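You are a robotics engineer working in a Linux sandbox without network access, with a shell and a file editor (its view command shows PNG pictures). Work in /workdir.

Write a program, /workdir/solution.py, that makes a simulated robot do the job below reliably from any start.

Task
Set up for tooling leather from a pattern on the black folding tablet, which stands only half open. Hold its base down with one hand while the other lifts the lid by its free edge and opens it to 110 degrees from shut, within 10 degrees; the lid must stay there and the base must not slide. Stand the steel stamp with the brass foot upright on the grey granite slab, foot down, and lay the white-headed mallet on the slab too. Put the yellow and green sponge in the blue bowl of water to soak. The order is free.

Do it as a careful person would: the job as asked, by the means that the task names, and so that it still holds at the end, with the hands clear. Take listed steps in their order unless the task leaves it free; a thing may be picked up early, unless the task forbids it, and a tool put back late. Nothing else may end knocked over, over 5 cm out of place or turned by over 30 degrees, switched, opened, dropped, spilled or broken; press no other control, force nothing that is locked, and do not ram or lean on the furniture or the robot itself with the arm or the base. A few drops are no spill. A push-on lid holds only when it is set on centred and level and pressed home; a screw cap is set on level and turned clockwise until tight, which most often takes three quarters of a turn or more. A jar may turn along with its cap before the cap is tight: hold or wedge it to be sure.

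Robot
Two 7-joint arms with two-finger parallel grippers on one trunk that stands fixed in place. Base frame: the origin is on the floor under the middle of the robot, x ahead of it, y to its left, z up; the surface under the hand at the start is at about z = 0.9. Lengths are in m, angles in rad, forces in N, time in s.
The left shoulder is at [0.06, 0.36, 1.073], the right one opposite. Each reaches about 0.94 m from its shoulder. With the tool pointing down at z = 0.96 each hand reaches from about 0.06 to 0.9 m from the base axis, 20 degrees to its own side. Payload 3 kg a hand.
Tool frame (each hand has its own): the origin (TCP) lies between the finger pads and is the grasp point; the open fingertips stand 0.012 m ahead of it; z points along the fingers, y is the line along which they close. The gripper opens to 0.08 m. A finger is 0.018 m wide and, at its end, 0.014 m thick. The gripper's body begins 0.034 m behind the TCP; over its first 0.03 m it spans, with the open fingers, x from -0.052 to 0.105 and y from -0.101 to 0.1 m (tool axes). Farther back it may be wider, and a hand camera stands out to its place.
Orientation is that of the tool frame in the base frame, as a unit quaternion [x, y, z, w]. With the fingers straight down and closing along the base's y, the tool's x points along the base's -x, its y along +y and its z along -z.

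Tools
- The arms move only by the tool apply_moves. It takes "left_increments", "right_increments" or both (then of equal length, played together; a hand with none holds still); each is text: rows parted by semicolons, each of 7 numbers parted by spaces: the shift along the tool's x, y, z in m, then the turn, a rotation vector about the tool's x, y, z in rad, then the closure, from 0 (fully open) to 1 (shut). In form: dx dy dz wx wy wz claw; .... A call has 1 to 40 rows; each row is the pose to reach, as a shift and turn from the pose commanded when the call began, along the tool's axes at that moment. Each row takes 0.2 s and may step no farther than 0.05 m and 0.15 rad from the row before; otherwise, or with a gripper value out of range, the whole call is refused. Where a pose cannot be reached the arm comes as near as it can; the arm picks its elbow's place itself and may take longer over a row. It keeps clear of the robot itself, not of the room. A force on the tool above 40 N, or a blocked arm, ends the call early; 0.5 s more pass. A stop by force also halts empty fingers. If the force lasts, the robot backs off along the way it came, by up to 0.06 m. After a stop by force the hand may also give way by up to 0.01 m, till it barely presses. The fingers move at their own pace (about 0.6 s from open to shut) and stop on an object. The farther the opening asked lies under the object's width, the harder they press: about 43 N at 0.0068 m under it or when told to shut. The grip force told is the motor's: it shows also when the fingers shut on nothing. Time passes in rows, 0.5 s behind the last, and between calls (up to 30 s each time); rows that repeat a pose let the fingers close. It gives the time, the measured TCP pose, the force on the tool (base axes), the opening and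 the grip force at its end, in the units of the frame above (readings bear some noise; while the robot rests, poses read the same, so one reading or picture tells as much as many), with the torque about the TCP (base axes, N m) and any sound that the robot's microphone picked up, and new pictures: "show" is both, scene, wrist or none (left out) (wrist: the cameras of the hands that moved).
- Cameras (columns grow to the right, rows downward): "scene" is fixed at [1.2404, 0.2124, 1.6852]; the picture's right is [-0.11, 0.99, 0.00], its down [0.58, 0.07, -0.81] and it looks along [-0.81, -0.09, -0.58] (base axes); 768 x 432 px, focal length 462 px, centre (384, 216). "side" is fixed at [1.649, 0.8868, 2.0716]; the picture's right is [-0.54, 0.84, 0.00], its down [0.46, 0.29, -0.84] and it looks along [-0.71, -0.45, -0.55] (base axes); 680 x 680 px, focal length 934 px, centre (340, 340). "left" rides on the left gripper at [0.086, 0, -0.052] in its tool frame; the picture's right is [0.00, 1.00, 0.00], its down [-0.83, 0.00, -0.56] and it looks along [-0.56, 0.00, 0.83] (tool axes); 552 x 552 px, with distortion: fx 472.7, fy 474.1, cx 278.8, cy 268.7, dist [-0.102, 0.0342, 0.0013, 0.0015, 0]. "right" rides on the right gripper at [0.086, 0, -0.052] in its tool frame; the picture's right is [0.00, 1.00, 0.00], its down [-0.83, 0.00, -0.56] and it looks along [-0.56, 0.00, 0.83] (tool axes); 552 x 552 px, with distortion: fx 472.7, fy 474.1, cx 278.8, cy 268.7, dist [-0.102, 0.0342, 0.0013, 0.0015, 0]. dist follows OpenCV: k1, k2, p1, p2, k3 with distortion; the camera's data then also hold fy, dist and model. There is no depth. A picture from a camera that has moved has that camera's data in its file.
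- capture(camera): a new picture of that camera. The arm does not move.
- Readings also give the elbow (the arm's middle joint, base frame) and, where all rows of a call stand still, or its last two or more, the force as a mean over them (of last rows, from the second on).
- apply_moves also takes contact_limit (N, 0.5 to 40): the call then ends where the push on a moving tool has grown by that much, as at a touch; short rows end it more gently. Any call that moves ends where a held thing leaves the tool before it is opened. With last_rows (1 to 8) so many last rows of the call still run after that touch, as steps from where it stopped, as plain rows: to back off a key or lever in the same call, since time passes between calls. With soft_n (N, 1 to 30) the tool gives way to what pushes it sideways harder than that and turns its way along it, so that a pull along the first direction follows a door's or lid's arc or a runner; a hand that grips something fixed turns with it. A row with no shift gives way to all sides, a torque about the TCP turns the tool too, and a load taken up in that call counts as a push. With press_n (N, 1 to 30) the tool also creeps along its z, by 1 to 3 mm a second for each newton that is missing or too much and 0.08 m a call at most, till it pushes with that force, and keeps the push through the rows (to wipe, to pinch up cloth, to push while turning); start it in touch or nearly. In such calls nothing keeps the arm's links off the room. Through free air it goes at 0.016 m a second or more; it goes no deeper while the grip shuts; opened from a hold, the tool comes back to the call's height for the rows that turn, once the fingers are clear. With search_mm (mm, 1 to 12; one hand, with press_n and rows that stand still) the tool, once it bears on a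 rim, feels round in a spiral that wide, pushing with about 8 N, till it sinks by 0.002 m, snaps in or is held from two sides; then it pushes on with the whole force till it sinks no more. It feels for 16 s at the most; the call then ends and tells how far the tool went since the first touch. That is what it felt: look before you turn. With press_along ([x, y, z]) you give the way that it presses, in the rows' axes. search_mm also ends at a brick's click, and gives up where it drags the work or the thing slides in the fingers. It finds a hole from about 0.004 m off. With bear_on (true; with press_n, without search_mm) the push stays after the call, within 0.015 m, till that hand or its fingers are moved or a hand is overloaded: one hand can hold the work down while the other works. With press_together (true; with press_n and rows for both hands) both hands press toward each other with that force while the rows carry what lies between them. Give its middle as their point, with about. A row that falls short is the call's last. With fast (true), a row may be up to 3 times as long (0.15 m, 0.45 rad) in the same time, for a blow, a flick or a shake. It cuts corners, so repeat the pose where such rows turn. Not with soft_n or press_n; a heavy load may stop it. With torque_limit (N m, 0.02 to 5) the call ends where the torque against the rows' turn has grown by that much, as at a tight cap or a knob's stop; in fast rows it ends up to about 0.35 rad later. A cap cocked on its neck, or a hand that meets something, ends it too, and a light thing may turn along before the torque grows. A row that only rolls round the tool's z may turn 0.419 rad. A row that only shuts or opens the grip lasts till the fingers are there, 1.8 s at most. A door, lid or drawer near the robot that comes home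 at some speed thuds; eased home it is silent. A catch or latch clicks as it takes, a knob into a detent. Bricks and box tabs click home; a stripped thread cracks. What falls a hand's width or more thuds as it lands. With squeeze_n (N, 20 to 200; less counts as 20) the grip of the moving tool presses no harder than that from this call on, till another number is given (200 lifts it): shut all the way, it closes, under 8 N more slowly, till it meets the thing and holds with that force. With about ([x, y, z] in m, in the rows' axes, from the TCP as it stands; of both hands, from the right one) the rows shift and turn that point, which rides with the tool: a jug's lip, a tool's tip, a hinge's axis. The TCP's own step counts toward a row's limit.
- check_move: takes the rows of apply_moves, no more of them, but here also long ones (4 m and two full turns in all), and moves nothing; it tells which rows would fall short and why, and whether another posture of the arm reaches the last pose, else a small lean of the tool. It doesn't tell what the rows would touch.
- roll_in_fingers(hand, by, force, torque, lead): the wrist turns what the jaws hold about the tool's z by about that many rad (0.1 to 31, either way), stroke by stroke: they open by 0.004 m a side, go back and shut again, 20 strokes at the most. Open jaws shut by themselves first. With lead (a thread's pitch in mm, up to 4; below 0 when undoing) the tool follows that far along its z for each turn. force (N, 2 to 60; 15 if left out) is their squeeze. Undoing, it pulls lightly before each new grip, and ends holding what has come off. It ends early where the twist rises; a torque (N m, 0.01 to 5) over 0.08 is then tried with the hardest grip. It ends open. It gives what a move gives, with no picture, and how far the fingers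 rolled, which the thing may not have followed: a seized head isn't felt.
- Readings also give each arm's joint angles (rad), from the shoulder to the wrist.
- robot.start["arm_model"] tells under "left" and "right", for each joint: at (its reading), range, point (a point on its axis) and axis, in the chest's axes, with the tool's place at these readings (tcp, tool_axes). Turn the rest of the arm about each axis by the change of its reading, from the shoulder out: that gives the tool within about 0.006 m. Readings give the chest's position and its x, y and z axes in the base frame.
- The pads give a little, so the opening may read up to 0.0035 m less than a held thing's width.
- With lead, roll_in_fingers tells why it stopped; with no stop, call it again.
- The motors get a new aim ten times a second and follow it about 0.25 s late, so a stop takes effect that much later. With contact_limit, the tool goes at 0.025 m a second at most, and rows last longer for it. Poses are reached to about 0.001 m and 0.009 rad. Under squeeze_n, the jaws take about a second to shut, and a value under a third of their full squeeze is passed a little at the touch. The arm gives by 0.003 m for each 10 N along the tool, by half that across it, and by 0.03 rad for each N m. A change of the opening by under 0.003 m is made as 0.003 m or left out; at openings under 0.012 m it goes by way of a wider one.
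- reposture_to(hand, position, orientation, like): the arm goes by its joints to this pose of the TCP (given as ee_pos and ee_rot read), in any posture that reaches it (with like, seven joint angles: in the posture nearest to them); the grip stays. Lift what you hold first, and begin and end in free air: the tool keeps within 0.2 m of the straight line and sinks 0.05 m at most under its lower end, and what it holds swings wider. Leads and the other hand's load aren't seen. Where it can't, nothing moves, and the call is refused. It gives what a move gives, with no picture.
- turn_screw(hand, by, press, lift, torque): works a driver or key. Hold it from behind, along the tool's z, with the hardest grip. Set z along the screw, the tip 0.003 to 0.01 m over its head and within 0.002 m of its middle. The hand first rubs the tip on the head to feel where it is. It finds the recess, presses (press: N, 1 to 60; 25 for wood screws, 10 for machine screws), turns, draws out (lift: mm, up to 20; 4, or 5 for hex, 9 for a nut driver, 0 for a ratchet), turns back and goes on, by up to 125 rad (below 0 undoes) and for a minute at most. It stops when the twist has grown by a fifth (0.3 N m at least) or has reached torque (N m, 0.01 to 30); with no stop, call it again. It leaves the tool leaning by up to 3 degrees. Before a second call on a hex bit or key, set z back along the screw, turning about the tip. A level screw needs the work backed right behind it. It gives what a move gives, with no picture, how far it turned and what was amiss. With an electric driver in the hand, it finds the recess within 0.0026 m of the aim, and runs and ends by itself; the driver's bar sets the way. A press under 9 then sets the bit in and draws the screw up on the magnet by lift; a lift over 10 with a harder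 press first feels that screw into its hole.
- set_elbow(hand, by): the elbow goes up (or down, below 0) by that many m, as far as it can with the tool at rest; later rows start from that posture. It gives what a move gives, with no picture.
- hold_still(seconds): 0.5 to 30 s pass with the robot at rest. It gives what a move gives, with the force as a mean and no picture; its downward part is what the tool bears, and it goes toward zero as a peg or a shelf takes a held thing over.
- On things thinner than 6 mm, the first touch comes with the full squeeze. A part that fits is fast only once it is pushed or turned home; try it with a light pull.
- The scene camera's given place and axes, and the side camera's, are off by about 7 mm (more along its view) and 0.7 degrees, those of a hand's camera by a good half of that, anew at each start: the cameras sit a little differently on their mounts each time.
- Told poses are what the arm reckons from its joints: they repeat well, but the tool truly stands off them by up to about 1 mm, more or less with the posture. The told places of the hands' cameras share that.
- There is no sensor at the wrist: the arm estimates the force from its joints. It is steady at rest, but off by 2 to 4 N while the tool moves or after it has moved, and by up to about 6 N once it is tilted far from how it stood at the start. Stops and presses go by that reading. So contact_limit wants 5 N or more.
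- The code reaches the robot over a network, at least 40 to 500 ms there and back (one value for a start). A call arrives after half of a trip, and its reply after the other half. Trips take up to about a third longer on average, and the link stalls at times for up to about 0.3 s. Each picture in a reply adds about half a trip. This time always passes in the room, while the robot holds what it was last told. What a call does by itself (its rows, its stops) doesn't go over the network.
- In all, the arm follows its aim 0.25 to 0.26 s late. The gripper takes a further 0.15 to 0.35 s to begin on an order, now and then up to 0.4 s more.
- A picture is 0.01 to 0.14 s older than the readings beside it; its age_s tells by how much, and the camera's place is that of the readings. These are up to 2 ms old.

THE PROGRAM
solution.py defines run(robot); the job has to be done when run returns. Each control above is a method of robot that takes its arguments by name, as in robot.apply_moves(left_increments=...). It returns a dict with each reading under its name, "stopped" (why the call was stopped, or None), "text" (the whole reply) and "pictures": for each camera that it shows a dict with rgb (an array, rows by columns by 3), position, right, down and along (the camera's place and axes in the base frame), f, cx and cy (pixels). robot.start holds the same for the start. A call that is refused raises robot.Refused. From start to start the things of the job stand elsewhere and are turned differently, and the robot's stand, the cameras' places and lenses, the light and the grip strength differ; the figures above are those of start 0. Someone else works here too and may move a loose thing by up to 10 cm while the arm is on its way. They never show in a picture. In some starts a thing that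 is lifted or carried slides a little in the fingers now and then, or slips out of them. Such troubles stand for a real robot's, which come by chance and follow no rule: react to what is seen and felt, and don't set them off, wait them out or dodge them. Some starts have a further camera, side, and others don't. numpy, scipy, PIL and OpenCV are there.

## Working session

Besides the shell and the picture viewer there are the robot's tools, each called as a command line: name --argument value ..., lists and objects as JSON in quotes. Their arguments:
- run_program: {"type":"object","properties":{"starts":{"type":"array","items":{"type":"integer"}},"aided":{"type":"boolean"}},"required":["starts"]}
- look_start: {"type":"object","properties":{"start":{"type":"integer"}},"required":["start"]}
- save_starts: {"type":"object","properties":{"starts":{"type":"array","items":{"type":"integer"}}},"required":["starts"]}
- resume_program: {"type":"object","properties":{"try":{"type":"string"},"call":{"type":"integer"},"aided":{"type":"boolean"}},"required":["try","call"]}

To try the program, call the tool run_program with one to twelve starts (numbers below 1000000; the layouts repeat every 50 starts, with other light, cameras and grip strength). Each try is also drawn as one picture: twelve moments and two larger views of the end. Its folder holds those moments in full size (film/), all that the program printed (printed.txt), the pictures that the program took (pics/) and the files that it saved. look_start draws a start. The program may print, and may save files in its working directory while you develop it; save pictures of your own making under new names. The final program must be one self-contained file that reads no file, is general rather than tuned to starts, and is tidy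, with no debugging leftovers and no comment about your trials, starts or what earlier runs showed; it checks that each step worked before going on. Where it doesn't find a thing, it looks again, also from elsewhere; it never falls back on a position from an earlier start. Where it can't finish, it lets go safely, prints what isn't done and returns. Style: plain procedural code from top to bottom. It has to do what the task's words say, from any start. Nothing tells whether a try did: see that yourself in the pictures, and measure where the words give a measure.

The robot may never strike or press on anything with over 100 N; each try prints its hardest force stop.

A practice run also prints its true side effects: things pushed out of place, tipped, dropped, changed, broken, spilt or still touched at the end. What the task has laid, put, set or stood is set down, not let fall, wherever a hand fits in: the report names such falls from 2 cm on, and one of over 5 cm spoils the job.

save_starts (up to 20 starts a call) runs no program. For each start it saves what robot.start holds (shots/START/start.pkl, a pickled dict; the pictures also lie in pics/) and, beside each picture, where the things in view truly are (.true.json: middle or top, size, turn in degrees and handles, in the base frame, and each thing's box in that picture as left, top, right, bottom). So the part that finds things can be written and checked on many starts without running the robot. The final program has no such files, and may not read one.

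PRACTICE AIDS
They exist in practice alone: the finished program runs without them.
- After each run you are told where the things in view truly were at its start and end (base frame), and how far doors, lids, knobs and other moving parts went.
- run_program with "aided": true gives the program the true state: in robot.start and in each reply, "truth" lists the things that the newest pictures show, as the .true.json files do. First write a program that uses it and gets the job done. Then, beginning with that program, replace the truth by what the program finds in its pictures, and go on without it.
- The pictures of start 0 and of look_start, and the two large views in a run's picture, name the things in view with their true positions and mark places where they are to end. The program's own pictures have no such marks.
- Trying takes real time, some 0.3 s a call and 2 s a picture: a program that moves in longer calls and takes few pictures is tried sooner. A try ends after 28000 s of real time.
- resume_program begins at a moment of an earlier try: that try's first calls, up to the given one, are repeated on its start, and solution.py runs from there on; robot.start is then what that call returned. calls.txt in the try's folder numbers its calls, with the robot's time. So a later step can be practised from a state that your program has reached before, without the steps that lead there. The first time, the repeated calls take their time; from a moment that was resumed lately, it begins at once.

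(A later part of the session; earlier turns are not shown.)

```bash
        spots = [(x, y) for x in (-0.103, 0.103) for y in (-0.04, -0.02, 0, 0.02, 0.04)]
        turns = heading(base) + np.radians([-20, -10, 0, 10, 20, 160, 170, 180, 190, 200])
    else:
        spots = [(x, y) for x in np.linspace(-0.1, 0.1, 5) for y in (-0.065, 0, 0.065)]
    poses = resting_poses(name, place(base, np.array([[x, y, SLAB_TOP - TABLE_Z] for x, y in spots])), turns)
    room, margin = room_around(cell, name, poses, "slab"), slab_margin(cell, name, poses)
    costs = 2 * ramp(room, 0.07, 0.0) ** 2 + ramp(margin, 0.04, 0.0) ** 2
    if name == "mallet":
        middle = place(poses, np.array([[0.1, 0, 0]]))[:, 0] - base[:3, 3]
        costs -= 10 * np.abs(middle @ base[:3, 1])
    keep = (room > 0.015) & (margin > 0.012)
    return poses[keep], costs[keep]


def relay_poses(cell, name):
    """Poses on bare table that both hands may reach, and what speaks against each."""
    spots = map_points(0.03, TABLE_Z).reshape(-1, 3)
    reach = np.max([np.linalg.norm((spots - arm["points"][0])[:, :2], axis=1) for arm in cell["arms"].values()], axis=0)
    poses = resting_poses(name, spots[reach < 0.78], np.radians(np.arange(0, 360, 30)))
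    bare = ndimage.distance_transform_edt(ndimage.binary_closing(cell["clutter"]["bare"], np.ones((3, 3)))) * CLUTTER_CELL
    room = np.minimum(room_around(cell, name, poses, None),
                      read_map(bare, place(poses, hull_points(name))).min(axis=1))
    detour = sum(np.linalg.norm(poses[:, :3, 3] - cell["things"][end]["pose"][:3, 3], axis=1) for end in (name, GOAL[name]))
    keep = room > 0.012
    return poses[keep], (2 * ramp(room, 0.06, 0.0) ** 2 + detour)[keep]


def best_few(costs, count):
    order = np.argsort(costs)[:count]
    return order[np.isfinite(costs[order])]


def pick_costs(cell, hand, name, tools):
    aims = aims_for(cell, hand, tools)
    paths = np.stack([backed(aims, 0.08), aims, raised(aims, 0.06)], axis=1)
    return rehearse(cell, hand, paths, GRIP_OPENING[name], mind_other=False)[0]


def put_costs(cell, hand, name, tools):
    aims = aims_for(cell, hand, tools)
    paths = np.stack([raised(aims, 0.06), aims, backed(aims, 0.06)], axis=1)
    return rehearse(cell, hand, paths, GRIP_OPENING[name], held=name, touched=("bowl",), mind_other=False)[0]


def plan_transfer(cell, hand, name, targets):
    """The cheapest grasp with which a hand can set a thing down at one of the targets: cost and grasp."""
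    poses, target_costs = targets
    tools, costs = grasps(cell["things"][name])
    costs = costs + pick_costs(cell, hand, name, tools)
    best = (np.inf, None)
    flips = np.sign(tools[:, :3, 0] @ tools[0, :3, 0])
    for k in [k for flip in (-1, 1) for k in best_few(np.where(flips == flip, costs, np.inf), 5)]:
        if costs[k] + target_costs.min(initial=np.inf) < best[0]:
            grasp = np.linalg.inv(cell["things"][name]["pose"]) @ tools[k]
            total = costs[k] + (target_costs + put_costs(cell, hand, name, poses @ grasp)).min()
            best = min(best, (total, grasp), key=lambda plan: plan[0])
    return best


def relay_targets(cell, name, receiver):
    """Places on the table from which the other hand can take a thing on."""
    poses, costs = relay_poses(cell, name)
    keep = best_few(costs, 600)
    poses, costs = poses[keep], costs[keep]
    model = {"name": name, "pose": RESTS[name][0]}
    tools, extra = grasps(model)
    away = dict(cell, things={other: thing for other, thing in cell["things"].items() if other != name})
    if len(poses):
        costs = costs + np.min([pick_costs(away, receiver, name, poses @ np.linalg.inv(model["pose"]) @ tools[k])
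                                for k in best_few(extra + np.zeros(len(tools)), 2)], axis=0)
    keep = best_few(costs, 150)
    return poses[keep], costs[keep]


def choose_transfer(cell, name):
    """Which hand takes a thing, how, and whether to its goal or to the table for the other hand."""
    goals = goal_poses(cell, name)
    plans = [(*plan_transfer(cell, hand, name, goals), hand, False) for hand in HANDS]
    if min(plan[0] for plan in plans) > 4 and cell["relays"][name] < 3:
        giver = max(HANDS, key=lambda hand: np.linalg.norm(
            cell["things"][GOAL[name]]["pose"][:3, 3] - cell["arms"][hand]["points"][0]))
        cost, grasp = plan_transfer(cell, giver, name, relay_targets(cell, name, OTHER[giver]))
        plans.append((cost + 2, grasp, giver, True))
    cost, grasp, hand, relay = min(plans, key=lambda plan: plan[0])
    if not np.isfinite(cost):
        raise RuntimeError(f"no hand can move the {name} as things stand")
    return hand, grasp, relay


def holds(cell, hand, name):
    return HELD_WIDTH[name][0] < cell["reading"][hand + "_gripper_width"] < HELD_WIDTH[name][1]


def pick(cell, hand, name, grasp):
    """Close in on a thing, looking on the way, and grip it.  Tells whether the hand holds it."""
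    planned = cell["things"][name]
    cell["opening"][hand] = GRIP_OPENING[name]
    travel(cell, hand, backed(aims_for(cell, hand, planned["pose"] @ grasp), 0.08))
    for height in (0.04, 0.0):
        if not confirm(cell, [look(cell, hand)], name) or shift_of(cell["things"][name], planned) > 0.008:
            follow(cell, hand, [backed(aim_now(cell, hand), 0.04)])
            return False
        follow(cell, hand, [backed(aims_for(cell, hand, cell["things"][name]["pose"] @ grasp), height)], 0.2,
               contact_limit=12)
    set_opening(cell, hand, 0.0, squeeze_n=GRIP_SQUEEZE[name])
    cell["reading"] = cell["robot"].hold_still(seconds=0.6)
    if holds(cell, hand, name):
        cell["held"] = {"hand": hand, "name": name, "grasp": grasp}
        return True
    set_opening(cell, hand, GRIP_OPENING[name])
    follow(cell, hand, [backed(aim_now(cell, hand), 0.08)], 0.5)
    return False


def held_thing(cell):
    held = cell["held"]
    return {"name": held["name"], "pose": tool_pose(cell["reading"], held["hand"]) @ np.linalg.inv(held["grasp"])}


def still_held(cell):
    """Keep track of the held thing's place; if it has left the fingers, that is where to look for it."""
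    held = cell["held"]
    cell["things"][held["name"]] = held_thing(cell)
    if not holds(cell, held["hand"], held["name"]):
        cell["held"] = None
        raise RuntimeError(f"the {held['name']} slipped from the fingers")


def look_in_hand(cell):
    """See how the thing sits between the fingers.  Gives the view with the thing masked out."""
    held = cell["held"]
    view = look(cell, held["hand"])
    still_held(cell)
    freedom = view["tool"], np.array([0.01, 0.001, 0.01, 0, 0.15, 0, 0])
    fit = refine([view], held_thing(cell), freedom, (0.012, 0.008, 0.005, 0.003, 0.002, 0.002))
    if fit["score"] > 0.4:
        held["grasp"] = np.linalg.inv(fit["pose"]) @ view["tool"]
    return dict(view, valid=past_things(view, {held["name"]: held_thing(cell)}))


def carry_route(cell, goal, arrival):
    """A low and clear way for the held thing from where it is to arrival above an aim."""
    hand, name = cell["held"]["hand"], cell["held"]["name"]
    start = aim_now(cell, hand)
    along = goal[:2] - start[:2]
    aside = np.array([-along[1], along[0]]) / (np.linalg.norm(along) + 1e-6)
    load = place(np.linalg.inv(cell["held"]["grasp"]), hull_points(name))
    ground = start[2] - place(aim_poses(start), load)[:, 2].min() + TABLE_Z
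    paths = []
    for height in ground + np.array([0.035, 0.07, 0.13, 0.2, 0.29]):
        for first in (-0.2, -0.1, -0.04, 0, 0.04, 0.1, 0.2):
            for second in (-0.2, -0.1, -0.04, 0, 0.04, 0.1, 0.2):
                vias = [start + share * (goal - start) + [*(offset * aside), 0, 0, 0, 0]
                        for share, offset in ((0.25, first), (0.65, second))]
                vias[0][2], vias[1][2] = height, max(height, goal[2] + arrival - 0.02)
                paths.append([raised(start, max(height - start[2], 0)), *vias,
                              raised(goal, max(height - goal[2], arrival))])
    paths = np.array(paths)
    costs = rehearse(cell, hand, paths, GRIP_OPENING[name], held=name, room=0.04)[0]
    points = place(aim_poses(in_steps(paths, 0.025, 0.15)), load)
    gaps = gap_to_things(cell, points, (name,)).min(axis=2)
    costs += 2 * crowding(gaps, 0.03) + 2 * crowding(gap_to_clutter(cell, points).min(axis=2), 0.03)
    under = points.mean(axis=2) * [1, 1, 0] + Z * (TABLE_Z + 0.005)
    risk = np.min([distance_to(thing, under) for other, thing in cell["things"].items()
                   if other not in (name, "slab", GOAL[name])] + [gap_to_clutter(cell, under)], axis=0)
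    off_table = read_map(cell["clutter"]["bare"].astype(float), under) < 0.5
    costs += 3 * np.mean(ramp(risk, 0.06, 0.0), axis=1) + 2 * np.mean(off_table, axis=1)
    costs += 8 * (paths[:, 1, 2] - ground) + np.linalg.norm(np.diff(paths[..., :3], axis=1), axis=2).sum(axis=1)
    costs[gaps[:, 1:].min(axis=1) < 0.004] = np.inf
    return costs.min(), paths[np.argmin(costs)]


def carry(cell, targets, arrival):
    """Carry the held thing to arrival above the best of the targets, and give that target."""
    hand, name = cell["held"]["hand"], cell["held"]["name"]
    poses, costs = targets
    tools = poses @ cell["held"]["grasp"]
    routes = []
    if len(poses):
        turn = np.abs(aims_for(cell, hand, tools)[:, 5] - aim_now(cell, hand)[5])
        costs = costs + put_costs(cell, hand, name, tools) + 0.15 * turn
        for k in best_few(costs, 8):
            if len(routes) < 3:
                cost, route = carry_route(cell, aims_for(cell, hand, tools[k]), arrival)
                routes += [(cost + costs[k], route, poses[k])] if np.isfinite(cost) else []
    if not routes:
        raise RuntimeError(f"there is no clear way for the {name}")
    _, route, target = min(routes, key=lambda option: option[0])
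    try:
        follow(cell, hand, route, 0.55)
    finally:
        still_held(cell)
    return target


def set_down(cell, target, spare):
    """Lower the held thing from spare above the target until it bears, let go and draw back."""
    hand, name = cell["held"]["hand"], cell["held"]["name"]
    try:
        follow(cell, hand, [raised(aims_for(cell, hand, target @ cell["held"]["grasp"]), spare)], 0.25)
        feel_down(cell, hand, spare + 0.012)
    finally:
        still_held(cell)
    let_go(cell)


def let_go(cell):
    hand, name = cell["held"]["hand"], cell["held"]["name"]
    cell["held"] = None
    set_opening(cell, hand, GRIP_OPENING[name] - (0.008 if name == "sponge" else 0))
    cell["reading"] = cell["robot"].hold_still(seconds=0.5)
    follow(cell, hand, [backed(aim_now(cell, hand), 0.06)], 0.3)


def transfer(cell, name):
    """Bring a thing to its goal, or to where the other hand can take it on."""
    hand, grasp, relay = choose_transfer(cell, name)
    park(cell, OTHER[hand])
    if not pick(cell, hand, name, grasp):
        find_again(cell, name, hand)
        return
    try:
        follow(cell, hand, [raised(aim_now(cell, hand), 0.025)], 0.2)
    finally:
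        still_held(cell)
    look_in_hand(cell)
    if relay:
        cell["relays"][name] += 1
        target = carry(cell, relay_targets(cell, name, OTHER[hand]), 0.035)
    else:
        target = carry(cell, goal_poses(cell, name), 0.075 if name == "sponge" else 0.03)
    view = look_in_hand(cell)
    if not relay and name == "sponge" and confirm(cell, [view], "bowl"):
        target[:2, 3] = cell["things"]["bowl"]["pose"][:2, 3]
    above = aims_for(cell, hand, target @ cell["held"]["grasp"])
    follow(cell, hand, [raised(above, aim_now(cell, hand)[2] - above[2])], 0.3)
    set_down(cell, target, 0.012)
    if not confirm(cell, [look(cell, hand)], name):
        find_again(cell, name, hand)


EOF
cat > src/70_tablet.py <<'EOF'
# ---------------------------------------------------------------- the tablet

LID_GOAL = np.radians(110)
LID_OPENING = 0.05
PALM_REST = np.array([0.089, 0.104, 0.012])


def lid_grasps():
    """Tool poses on the lid's free edge, in the lid's frame, and what speaks against each."""
    options = [(along, flip, lean) for along in (-0.08, -0.04, 0, 0.04, 0.08) for flip in (0, np.pi)
               for lean in np.radians([-18, -9, 0, 9, 18])]
    square = frame(turn=-Y * np.pi / 2) @ frame(turn=Z * np.pi / 2)
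    poses = [frame((LID_LENGTH - 0.007, along, 0), Z * lean) @ square @ frame(turn=Z * flip) for along, flip, lean in options]
    return np.array(poses), np.array([120 * along ** 2 + 3 * lean ** 2 for along, _, lean in options])


def palm_presses():
    """Tool poses with the shut fingertips on a bare corner of the palm rest, in the tablet's frame."""
    poses, costs = [], []
    for side in (-1, 1):
        leans = [(0, 0)] + [(tilt, toward) for tilt in np.radians([15, 30]) for toward in np.radians([-45, 0, 45, 90, 135])]
        for tilt, toward in leans:
            outward = np.array([np.cos(toward), side * np.sin(toward), 0])
            for yaw in np.radians(np.arange(0, 360, 30)):
                pose = aim_poses(np.array([0, 0, 0, *(tilt * np.cross(Z, outward))[:2], yaw]))
                tips = place(pose, np.array([[x, y, 0.012] for x in (-0.008, 0.008) for y in (-0.012, 0.012)]))
                low = tips[np.argmin(tips[:, 2])] if tilt else tips.mean(axis=0)
                pose[:3, 3] = PALM_REST * [1, side, 1] - [*(low + tips.mean(axis=0))[:2] / 2, low[2]]
                poses.append(pose)
                costs.append(2.5 * tilt ** 2)
    return np.array(poses), np.array(costs)


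def with_lid(cell, angle):
    return dict(cell, things={**cell["things"], "tablet": dict(cell["things"]["tablet"], lid=angle)})


def plan_opening(cell):
    """Ways to open the lid, the best first: the lid's hand, its grasp and the other hand's press."""
    tablet = cell["things"]["tablet"]
    grips, grip_costs = lid_grasps()
    presses, press_costs = palm_presses()
    plans = []
    for hand in HANDS:
        holder = OTHER[hand]
        aims = aims_for(cell, holder, tablet["pose"] @ presses)
        holding, trail = rehearse(cell, holder, np.stack([backed(aims, 0.07), aims], axis=1), 0.0,
                                  touched=("tablet",), mind_other=False)
        holding += press_costs
        stances = best_few(holding, 120)
        if not len(stances):
            continue
        holder_bulk = arm_bulk(cell["arms"][holder], trail[stances, -1])
        lifting, swept = grip_costs.copy(), []
        for angle in np.linspace(tablet["lid"], LID_GOAL + 0.04, 4):
            aims = aims_for(cell, hand, tablet["pose"] @ lid_frame(angle) @ grips)
            costs, trail = rehearse(with_lid(cell, angle), hand, np.stack([backed(aims, 0.06), aims], axis=1),
                                    LID_OPENING, mind_other=False)
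            lifting += costs / 2
            swept += [trail[:, 0], trail[:, -1]]
        swept = np.stack(swept, axis=1)
        lifting[np.abs(np.diff(swept, axis=1)).max(axis=(1, 2)) > 1.5] = np.inf
        for k in best_few(lifting, 25):
            gap = gap_between(holder_bulk, arm_bulk(cell["arms"][hand], swept[k]))
            costs = np.where(gap > 0.02, lifting[k] + holding[stances] + 4 * ramp(gap, 0.09, 0.0) ** 2, np.inf)
            plans.append((costs.min(), hand, grips[k], presses[stances[np.argmin(costs)]]))
    return [plan[1:] for plan in sorted(plans, key=lambda plan: plan[0]) if np.isfinite(plan[0])]


def open_lid(cell):
    """Hold the base down with one hand and swing the lid open by its free edge with the other."""
    plans = plan_opening(cell)
    if not plans:
        raise RuntimeError("the hands cannot both get at the tablet as things stand")
    hand, grip, press = plans[min(3 * cell["tries"]["tablet"], len(plans) - 1)]
    holder = OTHER[hand]
    planned = cell["things"]["tablet"]
    park(cell, hand)
    cell["opening"].update({holder: 0.0, hand: LID_OPENING})
    travel(cell, holder, backed(aims_for(cell, holder, planned["pose"] @ press), 0.07))
    travel(cell, hand, backed(aims_for(cell, hand, planned["pose"] @ lid_frame(planned["lid"]) @ grip), 0.06))
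    if not confirm(cell, [look(cell, each) for each in HANDS], "tablet") or shift_of(cell["things"]["tablet"], planned) > 0.008:
        park(cell, holder)
        find_again(cell, "tablet", hand)
        return
    tablet = cell["things"]["tablet"]

    pressing = aims_for(cell, holder, tablet["pose"] @ press)
    follow(cell, holder, [backed(pressing, 0.012)], 0.25)
    if not feel_down(cell, holder, 0.02):
        raise RuntimeError("the tablet's base was not felt")
    down = tool_pose(cell["reading"], holder)[:3, :3].T @ -Z
    play(cell, {holder: np.array([tool_pose(cell["reading"], holder)] * 6)},
         press_n=18, press_along=down.round(4).tolist(), bear_on=True)

    follow(cell, hand, [aims_for(cell, hand, tablet["pose"] @ lid_frame(tablet["lid"]) @ grip)], 0.2, contact_limit=10)
    set_opening(cell, hand, 0.0, squeeze_n=20)
    cell["reading"] = cell["robot"].hold_still(seconds=0.6)
    if not 0.004 < cell["reading"][hand + "_gripper_width"] < 0.02:
        raise RuntimeError("the fingers missed the lid")
    on_lid = np.linalg.inv(tablet["pose"] @ lid_frame(tablet["lid"])) @ tool_pose(cell["reading"], hand)
    angles = np.linspace(tablet["lid"], LID_GOAL, int(abs(LID_GOAL - tablet["lid"]) / 0.03) + 2)[1:]
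    stopped = play(cell, {hand: np.array([tablet["pose"] @ lid_frame(angle) @ on_lid for angle in angles])})
    edge = place(np.linalg.inv(tablet["pose"]), tool_pose(cell["reading"], hand)[None, :3, 3])[0] - HINGE
    tablet["lid"] = np.arctan2(edge[2], edge[0])
    if stopped:
        raise RuntimeError(f"the lid did not swing freely: {stopped}")

    set_opening(cell, hand, LID_OPENING)
    follow(cell, hand, [backed(aim_now(cell, hand), 0.06)], 0.4)
    follow(cell, holder, [backed(aim_now(cell, holder), 0.06)], 0.4)
    cell["opening"].update({holder: FULL_OPENING, hand: FULL_OPENING})
    park(cell, hand)
    park(cell, holder)


EOF
cat > src/80_job.py <<'EOF'
# ---------------------------------------------------------------- the job

def is_done(cell, name):
    thing = cell["things"][name]
    if name == "tablet":
        return abs(thing["lid"] - LID_GOAL) < np.radians(5)
    pose = thing["pose"]
    if name == "sponge":
        return np.linalg.norm((pose[:3, 3] - cell["things"]["bowl"]["pose"][:3, 3])[:2]) < 0.025
    return slab_margin(cell, name, pose) > 0.005 and pose[2, 3] > SLAB_TOP - 0.01 and (name == "mallet" or pose[2, 2] > 0.95)


def run(robot):
    cell = {"robot": robot, "reading": robot.start, "things": {}, "held": None,
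            "arms": {hand: read_arm(robot.start, hand) for hand in HANDS},
            "opening": dict.fromkeys(HANDS, FULL_OPENING),
            "relays": dict.fromkeys(GOAL, 0), "tries": dict.fromkeys(PARTS, 0)}
    survey(cell)
    for name in ("mallet", "stamp", "sponge", "tablet"):
        while not is_done(cell, name) and cell["tries"][name] < 4:
            open_lid(cell) if name == "tablet" else transfer(cell, name)
            cell["tries"][name] += 1
    for hand in HANDS:
        park(cell, hand)
EOF
cat > t3.py <<'EOF'
from lib import *
def mkcell(s):
    T,C=pickle.load(open('scene_%d.pkl'%s,'rb')); L=load('../runs/005_start%d'%s); st=L[0][2]
    return {"reading":st,"things":T,"clutter":C,"held":None,"arms":{h:read_arm(st,h) for h in HANDS},"opening":dict.fromkeys(HANDS,0.08),"relays":dict.fromkeys(GOAL,0),"tries":dict.fromkeys(PARTS,0)}
if __name__=='__main__':
  for s in SS:
    cell=mkcell(s); t=time.time(); out=[]
    for n in GOAL:
        g=goal_poses(cell,n); c=[plan_transfer(cell,h,n,g)[0] for h in HANDS]
        if min(c)>4: c.append(plan_transfer(cell,'right',n,relay_targets(cell,n,'left'))[0])
        out.append(n+' '+' '.join('%.1f'%x for x in c))
    P=plan_opening(cell)
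    print(s,*out,'| tablet',len(P),P and (P[0][0],P[0][1][1,3].round(2),P[0][2][:3,2].round(2),P[0][2][1,3].round(2)),round(time.time()-t),flush=True)
EOF
python3 t2.py >/dev/null; python3 t3.py
```

```text
0 mallet 1.2 0.6 stamp 0.4 0.6 sponge inf inf 2.2 | tablet 22 ('left', np.float64(0.08), array([-0.35,  0.35, -0.87]), np.float64(-0.1)) 3
2 mallet 0.3 1.1 stamp 0.4 0.6 sponge inf inf 1.3 | tablet 24 ('right', np.float64(0.04), array([-0.18,  0.18, -0.97]), np.float64(-0.11)) 4
3 mallet inf inf inf stamp 0.4 0.6 sponge inf inf 1.2 | tablet 24 ('right', np.float64(-0.04), array([-0.18, -0.18, -0.97]), np.float64(0.11)) 5
4 mallet 1.0 inf stamp 0.6 inf sponge 1.7 inf | tablet 24 ('left', np.float64(0.04), array([-0.35,  0.35, -0.87]), np.float64(-0.1)) 3
10 mallet inf 2.0 stamp 0.4 0.4 sponge inf inf 0.9 | tablet 18 ('left', np.float64(0.08), array([-0.35,  0.35, -0.87]), np.float64(-0.11)) 3
15 mallet inf inf 3.4 stamp 0.6 inf sponge inf inf 2.3 | tablet 21 ('right', np.float64(-0.04), array([-0.5 ,  0.  , -0.87]), np.float64(0.11)) 4
17 mallet inf inf 0.8 stamp 0.6 inf sponge inf inf 2.5 | tablet 3 ('right', np.float64(0.08), array([-0.18,  0.18, -0.97]), np.float64(-0.1)) 5
24 mallet inf 0.4 stamp 0.9 0.6 sponge inf inf 1.1 | tablet 23 ('left', np.float64(0.04), array([-0.  ,  0.26, -0.97]), np.float64(-0.1)) 4
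27 mallet 2.3 2.1 stamp 1.2 1.5 sponge inf inf 2.2 | tablet 19 ('right', np.float64(-0.04), array([-0.35, -0.35, -0.87]), np.float64(0.1)) 3
28 mallet inf inf 1.3 stamp 0.6 0.9 sponge inf 1.9 | tablet 22 ('right', np.float64(-0.04), array([-0.35, -0.35, -0.87]), np.float64(0.1)) 3
33 mallet 0.9 2.2 stamp 0.8 0.4 sponge inf inf 1.2 | tablet 20 ('right', np.float64(-0.04), array([-0.35, -0.35, -0.87]), np.float64(0.1)) 3
43 mallet -0.1 inf stamp 0.7 0.8 sponge inf inf 1.8 | tablet 22 ('right', np.float64(0.04), array([ 0.  ,  0.5 , -0.87]), np.float64(-0.1)) 4
```

```bash
cd /workdir; wc -l dev/src/*.py; cat dev/src/10_shapes.py dev/src/20_vision.py
```

```text
  114 dev/src/10_shapes.py
  301 dev/src/20_vision.py
   62 dev/src/30_clutter.py
  202 dev/src/40_arm.py
  186 dev/src/50_moves.py
  315 dev/src/60_carry.py
  116 dev/src/70_tablet.py
   24 dev/src/80_job.py
 1320 total
"""Set up for tooling leather: stamp and mallet onto the slab, sponge into the bowl, tablet open.

The hand cameras survey the table and are calibrated on their own pictures.  Simple solids are
fitted to the outlines of the things; whatever else stands there becomes a map of clutter.
Every arm motion is tried on a model of the arm against these before it is made.
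"""
import cv2
import numpy as np
from scipy import ndimage
from scipy.optimize import least_squares
from scipy.spatial.transform import Rotation

HANDS = ("left", "right")
TABLE_Z = 0.9
X, Y, Z = np.eye(3)


# ---------------------------------------------------------------- geometry

def frame(position=(0, 0, 0), turn=(0, 0, 0)):
    """A 4 x 4 pose from a position and a rotation vector."""
    pose = np.eye(4)
    pose[:3, :3] = Rotation.from_rotvec(turn).as_matrix()
    pose[:3, 3] = position
    return pose


def place(pose, points):
    """Points given in the frame of a pose (or of several poses), in the outer frame."""
    return points @ np.swapaxes(pose[..., :3, :3], -1, -2) + pose[..., None, :3, 3]


def heading(pose):
    return np.arctan2(pose[1, 0], pose[0, 0])


def ramp(value, zero, one):
    return np.clip((value - zero) / (one - zero), 0, 1)


# ---------------------------------------------------------------- the things

def part(centre, half, corner, colour, turn=(0, 0, 0), taper=1.0):
    """A prism with rounded corners along its z; taper scales its lower end."""
    angles = np.radians(np.linspace(0, 90, 6) + np.arange(4)[:, None] * 90).ravel()
    signs = np.repeat([[1, 1], [-1, 1], [-1, -1], [1, -1]], 6, axis=0)
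    rim = signs * (np.array(half[:2]) - corner) + corner * np.c_[np.cos(angles), np.sin(angles)]
    points = np.r_[np.c_[rim, np.full(24, half[2])], np.c_[rim * taper, np.full(24, -half[2])]]
    return {"pose": frame(centre, turn), "half": np.array(half), "corner": corner,
            "colour": colour, "points": points}


def rod(centre, radius, length, colour, turn=(0, 0, 0), taper=1.0):
    return part(centre, (radius, radius, length / 2), radius, colour, turn, taper)


HINGE = np.array([-0.099, 0.0, 0.021])      # in the tablet's frame, whose x points to its front
LID_LENGTH = 0.229
SLAB_HALF = np.array([0.14, 0.105])
SLAB_TOP = TABLE_Z + 0.04
SPONGE_HALF = np.array([0.0465, 0.0315, 0.016])
STAMP_HEIGHT = 0.099

PARTS = {
    "tablet": [part((0, 0, 0.006), (0.109, 0.139, 0.006), 0.012, "black"),
               part((LID_LENGTH / 2, 0, 0), (LID_LENGTH / 2, 0.134, 0.005), 0.018, "black")],
    "slab": [part((0, 0, 0.039), (*SLAB_HALF, 0.001), 0.002, "grey"),
             part((0, 0, 0.019), (*SLAB_HALF, 0.019), 0.002, None)],
    "bowl": [rod((0, 0, 0.0285), 0.0655, 0.057, "blue", taper=0.66)],
    "sponge": [part((0, 0, 0), SPONGE_HALF, 0.009, "sponge")],
    "mallet": [rod((0, 0, 0), 0.025, 0.09, "white", X * np.pi / 2),
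               rod((0.085, 0, 0), 0.013, 0.12, "handle", Y * np.pi / 2, taper=0.7),
               rod((0.1925, 0, 0), 0.013, 0.095, "handle", Y * np.pi / 2)],
    "stamp": [rod((0, 0, 0.007), 0.017, 0.014, "brass"),
              rod((0, 0, 0.054), 0.0075, 0.08, None),
              rod((0, 0, 0.0965), 0.009, 0.005, "white")],
}

# The ways in which each thing can rest on a level top, the usual one first.
RESTS = {
    "tablet": [frame()],
    "slab": [frame()],
    "bowl": [frame()],
    "sponge": [frame(Z * SPONGE_HALF[2]), frame(Z * SPONGE_HALF[1], X * np.pi / 2)],
    "mallet": [frame(Z * 0.025, Y * 0.053)],
    "stamp": [frame(), frame(Z * 0.017, Y * (np.pi / 2 + 0.095))],
}


def lid_frame(angle):
    """The lid in the tablet's frame: x runs from the hinge to the free edge."""
    return frame(HINGE, -Y * angle)


def solids(thing):
    """Each part of a thing with its pose in the base frame."""
    poses = [thing["pose"]] * len(PARTS[thing["name"]])
    if thing["name"] == "tablet":
        poses[1] = thing["pose"] @ lid_frame(thing["lid"])
    return [(pose @ piece["pose"], piece) for pose, piece in zip(poses, PARTS[thing["name"]])]


def distance_to(thing, points):
    """Signed distance from points to the surface of a thing."""
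    nearest = np.inf
    for pose, piece in solids(thing):
        out = np.abs((points - pose[:3, 3]) @ pose[:3, :3]) - piece["half"]
        u, v, w = out[..., 0] + piece["corner"], out[..., 1] + piece["corner"], out[..., 2]
        side = np.hypot(np.maximum(u, 0), np.maximum(v, 0)) + np.minimum(np.maximum(u, v), 0) - piece["corner"]
        nearest = np.minimum(nearest, np.hypot(np.maximum(side, 0), np.maximum(w, 0))
                             + np.minimum(np.maximum(side, w), 0))
    return nearest


# ---------------------------------------------------------------- pictures

MAP_CORNER = np.array([0.1, -0.9])
MAP_SIZE = np.array([1.0, 1.75])


def map_points(cell, z):
    """A level grid of points over the work area."""
    xs, ys = (MAP_CORNER[k] + np.arange(int(MAP_SIZE[k] / cell)) * cell for k in (0, 1))
    return np.stack(np.broadcast_arrays(xs[:, None], ys[None, :], z), axis=-1)


def project(view, points):
    """Pixels (column, row) of points; those behind the camera fall far outside the picture."""
    local = (points - view["pose"][:3, 3]) @ view["pose"][:3, :3]
    depth = np.maximum(local[..., 2], 1e-3)
    x, y = local[..., 0] / depth, local[..., 1] / depth
    k1, k2, p1, p2, k3 = view["dist"]
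    r2 = np.minimum(x * x + y * y, 1.5)
    gain = 1 + r2 * (k1 + r2 * (k2 + r2 * k3))
    return np.stack([x * gain + 2 * p1 * x * y + p2 * (r2 + 2 * x * x),
                     y * gain + p1 * (r2 + 2 * y * y) + 2 * p2 * x * y], axis=-1) * view["focal"] + view["centre"]


def sample(image, pixels):
    """Values of an image at a two-dimensional array of pixels; zero outside the picture."""
    return cv2.remap(image, np.clip(pixels, -9, 9999).astype(np.float32), None, cv2.INTER_LINEAR)


def fill_hull(mask, pixels, value):
    cv2.fillConvexPoly(mask, cv2.convexHull(np.clip(pixels, -5000, 5000).round().astype(np.int32)), value)


def told_view(reading, hand):
    """A hand camera's picture with its place as the robot tells it."""
    picture = reading["pictures"][hand]
    axes = np.stack([picture["right"], picture["down"], picture["along"]], axis=1)
    smooth = np.log(cv2.GaussianBlur(picture["rgb"].astype(np.float32), (0, 0), 1.0) + 6)
    red, blue = smooth[..., 0] - smooth[..., 1], smooth[..., 2] - smooth[..., 1]
    return {"hand": hand, "pose": frame(picture["position"], Rotation.from_matrix(axes).as_rotvec()),
            "focal": np.array([picture["f"], picture.get("fy", picture["f"])]),
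            "centre": np.array([picture["cx"], picture["cy"]]),
            "dist": picture.get("dist", np.zeros(5)), "rgb": picture["rgb"],
            "tones": np.stack([red, -blue - 0.7 * red, smooth[..., 1]], axis=-1),
            "tool": tool_pose(reading, hand), "opening": reading[hand + "_gripper_width"]}


def tool_pose(reading, hand):
    return frame(reading[hand + "_ee_pos"], Rotation.from_quat(reading[hand + "_ee_rot"]).as_rotvec())


def past_fingers(view, margin):
    """1 where the camera sees past its own fingers."""
    mask = np.ones(view["rgb"].shape[:2], np.float32)
    for side in (-1, 1):
        corners = np.array([[x, side * (view["opening"] / 2 + y), z] for x in (-0.011, 0.011)
                            for y, z in ((-0.001, 0.013), (0.016, 0.013), (-0.001, -0.035), (0.032, -0.035))])
        fill_hull(mask, project(view, place(view["tool"], corners)), 0)
    return cv2.erode(mask, np.ones((margin, margin)))


def wood_tones(view):
    """Redness, yellowness and brightness of the pixels that look like the table's wood."""
    tones = view["tones"][::4, ::4].reshape(-1, 3)
    return tones[(tones[:, 0] > 0.18) & (np.abs(tones[:, 1]) < 0.15)]


def finish_view(view, camera):
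    """The view with its camera's calibration applied and its pixels sorted by colour."""
    view = dict(view, pose=view["pose"] @ camera["offset"])
    red, yellow, light = np.moveaxis(view["tones"] - camera["wood"], -1, 0)
    wood = wood_tones(view)
    if len(wood) > 2000:
        light = view["tones"][..., 2] - np.median(wood[:, 2])
    plain = ramp(red, -0.12, -0.22) * ramp(red, -0.52, -0.42) * ramp(yellow, 0.25, 0.15)
    view["valid"] = past_fingers(view, 11)
    view["colours"] = {
        "wood": ramp(red, -0.22, -0.16) * ramp(yellow - 0.3 * np.maximum(red, 0), 0.15, 0.09) * ramp(light, 0.7, 0.5),
        "black": plain * ramp(light, 0.5, 0.1),
        "grey": plain * ramp(light, -0.7, -0.1),
        "white": ramp(light, 0.6, 0.95) * ramp(red, -0.1, -0.18) * ramp(yellow, 0.35, 0.25),
        "blue": ramp(red, -0.33, -0.47) * ramp(yellow, 0.45, 0.3),
        "sponge": ramp(yellow, 0.3, 0.5) * ramp(red, -0.04, -0.14),
        "brass": ramp(yellow, 0.12, 0.3) * ramp(red, -0.5, -0.4),
        "handle": ramp(yellow + 0.15 * light, 0.06, 0.2) * ramp(red, -0.22, -0.14),
    }
    view["colours"] = {name: image.astype(np.float32) for name, image in view["colours"].items()}
    return view


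# ---------------------------------------------------------------- calibration

def table_features(view):
    """Features of the picture laid flat on the table: places, rays in the camera, descriptors."""
    cell = 0.0012
    pixels = project(view, map_points(cell, TABLE_Z))
    light = np.ascontiguousarray(view["tones"][..., 2])
    detail = np.clip(128 + 250 * (light - cv2.GaussianBlur(light, (0, 0), 12)), 0, 255).astype(np.uint8)
    flat = sample(detail, pixels)
    mask = cv2.erode((sample(past_fingers(view, 81), pixels) > 0.99).astype(np.uint8), np.ones((15, 15)))
    sift = cv2.SIFT_create(1500, contrastThreshold=0.02)
    upright = {k.pt: cv2.KeyPoint(*k.pt, k.size, 0, k.response, k.octave) for k in sift.detect(flat, mask)}
    keys, descriptors = sift.compute(flat, list(upright.values()))
    if len(keys) < 2:
        return None
    places = np.array([[*(MAP_CORNER + (np.array(k.pt[::-1]) - 0.25) * cell), TABLE_Z] for k in keys])
    return places, (places - view["pose"][:3, 3]) @ view["pose"][:3, :3], descriptors


def calibrate(views):
    """Each camera's offset on its mount (such that rays to one feature meet) and its colour of wood."""
    features = [table_features(view) for view in views]
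    pairs, rays = [], []
    for i, one in enumerate(features):
        for j, other in enumerate(features[:i]):
            if one is None or other is None:
                continue
            good = [a for a, b in cv2.BFMatcher().knnMatch(one[2], other[2], 2) if a.distance < 0.7 * b.distance
                    and np.linalg.norm(one[0][a.queryIdx] - other[0][a.trainIdx]) < 0.06]
            for match in good[::len(good) // 80 + 1]:
                pairs.append((i, j))
                rays.append((one[1][match.queryIdx], other[1][match.trainIdx]))
    if len(pairs) < 150:
        return None
    pairs, rays = np.array(pairs), np.array(rays)
    told = np.array([view["pose"] for view in views])
    which = [HANDS.index(view["hand"]) for view in views]

    def misses(values):
        poses = (told @ np.array([frame(*v) for v in values.reshape(2, 2, 3)])[which])[pairs]
        ways = np.einsum("nkij,nkj->nki", poses[..., :3, :3], rays)
        across = np.cross(ways[:, 0], ways[:, 1])
        gaps = np.sum((poses[:, 1, :3, 3] - poses[:, 0, :3, 3]) * across, axis=1) / np.linalg.norm(across, axis=1)
        return np.r_[gaps, 0.07 * values]

    values = np.zeros(12)
    for scale in (0.003, 0.0007):
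        values = least_squares(misses, values, loss="cauchy", f_scale=scale, x_scale=0.01).x
    if np.median(np.abs(misses(values))) > 0.0012:
        return None
    return {hand: {"offset": frame(*offset),
                   "wood": np.median(np.concatenate([wood_tones(v) for v in views if v["hand"] == hand]), axis=0)}
            for hand, offset in zip(HANDS, values.reshape(2, 2, 3))}


# ---------------------------------------------------------------- finding things

def outline(view, thing):
    """Spots on the outline of a thing in a view: per part, places on the part, pixels and normals."""
    pieces = solids(thing)
    corners = [project(view, place(pose, piece["points"])) for pose, piece in pieces]
    if max(np.abs(pixels).max() for pixels in corners) > 5000:
        return []
    orders = [cv2.convexHull(pixels.astype(np.float32), returnPoints=False).ravel() for pixels in corners]
    hulls = [pixels[order].astype(np.float32) for pixels, order in zip(corners, orders)]
    found = []
    for k, (pose, piece) in enumerate(pieces):
        if piece["colour"] is None or len(orders[k]) < 3:
            continue
        ring = np.r_[orders[k], orders[k][0]]
        edges = np.diff(corners[k][ring], axis=0)
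        run = np.r_[0, np.cumsum(np.linalg.norm(edges, axis=1))]
        count = int(np.clip(run[-1] / 5, 24, 100))
        along = (np.arange(count) + 0.5) * run[-1] / count
        spots = np.stack([np.interp(along, run, piece["points"][ring, axis]) for axis in range(3)], axis=1)
        normals = edges[np.searchsorted(run, along) - 1] @ [[0, -1], [1, 0]]
        normals /= np.linalg.norm(normals, axis=1)[:, None]
        pixels = project(view, place(pose, spots))
        free = np.array([all(cv2.pointPolygonTest(hull, (float(u), float(v)), False) < 0
                             for other, hull in enumerate(hulls) if other != k) for u, v in pixels + 2 * normals])
        if free.any():
            found.append((k, spots[free], pixels[free], normals[free]))
    return found


def edge_profiles(view, colour, pixels, normals, reach):
    """How sharply the colour ends at each step of -reach..reach along the normals, and where that is seen."""
    line = pixels[:, None] + np.arange(-reach - 4, reach + 5)[:, None] * normals[:, None]
    profile = sample(view["colours"][colour], line)
    kernel = np.array([1, 2, 2, 2, 0, -2, -2, -2, -1]) / 7
    ends = ndimage.correlate1d(profile, kernel, axis=1)[:, 4:-4]
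    seen = ndimage.minimum_filter1d(sample(view["valid"], line), 9, axis=1)[:, 4:-4] > 0.99
    return ends * seen, seen


def moved(thing, freedom, values):
    """The thing after a small motion.  A freedom is a frame and the amounts it may move and the lid turn."""
    axes, _ = freedom
    result = dict(thing, pose=axes @ frame(values[:3], values[3:6]) @ np.linalg.inv(axes) @ thing["pose"])
    if "lid" in thing:
        result["lid"] = thing["lid"] + values[6]
    return result


def on_a_top(thing):
    """The freedom of a thing that rests on something level."""
    return frame(thing["pose"][:3, 3]), np.array([0.05, 0.05, 0, 0, 0, 0.5, 0.5])


def refine(views, thing, freedom, reaches=(0.012, 0.008, 0.005, 0.003, 0.003)):
    """Fit the outline of a thing to the colour edges in the views, and score the fit."""
    start, values = thing, np.zeros(7)
    free = np.flatnonzero(freedom[1])
    for reach_m in reaches:
        nudged = [solids(moved(start, freedom, values + 1e-4 * np.eye(7)[k])) for k in free]
        slopes, offsets, weights = [], [], []
        for view in views:
            scale = view["focal"][0] / np.linalg.norm(thing["pose"][:3, 3] - view["pose"][:3, 3])
            reach = int(reach_m * scale) + 2
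            for k, spots, pixels, normals in outline(view, thing):
                ends, _ = edge_profiles(view, PARTS[thing["name"]][k]["colour"], pixels, normals, reach)
                steps = np.arange(-reach, reach + 1)
                best = np.argmax(ends * (1 - 0.4 * (steps / reach) ** 2), axis=1)
                strength = ends[np.arange(len(best)), best]
                peak = np.maximum(ends - 0.6 * strength[:, None], 0) * (np.abs(steps - steps[best, None]) < 4)
                offset = peak @ steps / (peak.sum(axis=1) + 1e-9) / scale
                offsets.append(offset)
                weights.append(ramp(strength, 0.2, 0.6) / (1 + (2.5 * offset / reach_m) ** 2))
                slopes.append(np.stack([np.sum((project(view, place(pieces[k][0], spots)) - pixels) * normals, axis=1)
                                        for pieces in nudged], axis=1) / scale / 1e-4)
        if not slopes:
            break
        slope, offset, weight = np.concatenate(slopes), np.concatenate(offsets), np.concatenate(weights)
        prior = (0.003 / freedom[1][free]) ** 2
        values[free] += np.linalg.solve(slope.T @ (slope * weight[:, None]) + np.diag(prior),
                                        slope.T @ (weight * offset) - prior * values[free])
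        thing = moved(start, freedom, values)
    return dict(thing, score=fit_score(views, thing))


def fit_score(views, thing):
    """From 0 to 1: the share of the outline, part by part, that lies on edges of the right colour."""
    tally = {}
    for view in views:
        for k, _, pixels, normals in outline(view, thing):
            ends, seen = edge_profiles(view, PARTS[thing["name"]][k]["colour"], pixels, normals, 2)
            tally[k] = tally.get(k, 0) + np.array([ramp(ends.max(axis=1), 0.1, 0.6).mean(), seen[:, 2].mean()])
    colours = [piece["colour"] for piece in PARTS[thing["name"]] if piece["colour"]]
    return sum(hit / max(seen, 0.5) for hit, seen in tally.values()) / len(colours)


def colour_map(views, colour, grid):
    """The share of the views in which each point of a grid shows a colour."""
    total, count = 0, 0.3
    for view in views:
        pixels = project(view, grid)
        valid = sample(view["valid"], pixels)
        total = total + valid * sample(cv2.blur(view["colours"][colour], (3, 3)), pixels)
        count = count + valid
    return total / count


def guesses(views, name, rest, floor, near, count):
    """The poses of a thing at rest at which the views show its colours best within its footprint."""
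    cell = 0.004
    upright = {"name": name, "pose": frame(Z * floor) @ rest, "lid": np.pi / 3}
    pieces = [(pose, piece) for pose, piece in solids(upright) if piece["colour"]][:1 if name == "tablet" else None]
    prints = [place(pose, piece["points"]) for pose, piece in pieces]
    maps = [colour_map(views, piece["colour"], map_points(cell, 0.7 * points[:, 2].max() + 0.3 * points[:, 2].min()))
            for points, (_, piece) in zip(prints, pieces)]
    half = int(max(np.linalg.norm(points[:, :2], axis=1).max() for points in prints) / cell) + 5
    is_round = name in ("bowl", "stamp") and rest[2, 2] > 0.9
    turns = [0.0] if is_round else np.radians(np.arange(0, 180 if name in ("slab", "sponge") else 360, 6))
    scores = np.zeros((len(turns), *maps[0].shape), np.float32)
    for score, turn in zip(scores, turns):
        for points, colours in zip(prints, maps):
            inside = np.zeros((2 * half + 1, 2 * half + 1), np.float32)
            fill_hull(inside, place(frame(turn=Z * turn), points)[:, 1::-1] / cell + half, 1)
            around = cv2.dilate(inside, np.ones((7, 7))) - inside
            score += cv2.filter2D(colours, -1, inside / inside.sum() - around / around.sum(),
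                                  borderType=cv2.BORDER_CONSTANT)
    grid = map_points(cell, floor)
    if near is not None:
        scores[:, np.linalg.norm(grid[..., :2] - near[0][:2], axis=-1) > near[1]] = -9
    poses = []
    for _ in range(count):
        t, i, j = np.unravel_index(np.argmax(scores), scores.shape)
        poses.append(frame(grid[i, j], Z * turns[t]) @ rest)
        scores[np.cos(np.array(turns) - turns[t]) > 0.7, max(i - 6, 0):i + 7, max(j - 6, 0):j + 7] = -9
    return poses


def in_sight(view, point, margin):
    pixel = project(view, point)
    return np.all(pixel > -margin) and np.all(pixel < np.array(view["valid"].shape[::-1]) + margin)


def search(views, name, rests=(0,), floors=(TABLE_Z,), near=None, lids=(np.pi / 3,)):
    """The best fit of a thing anywhere in the views, or within near = (point, radius)."""
    best = {"name": name, "score": 0.0}
    for rest in rests:
        for floor in floors:
            for pose in guesses(views, name, RESTS[name][rest], floor, near, 4):
                seeing = [view for view in views if in_sight(view, pose[:3, 3], 60)]
                for lid in lids:
                    thing = {"name": name, "pose": pose, **({"lid": lid} if name == "tablet" else {})}
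                    thing = refine(seeing, thing, on_a_top(thing))
                    best = max(best, thing, key=lambda fit: fit["score"])
    return best
```

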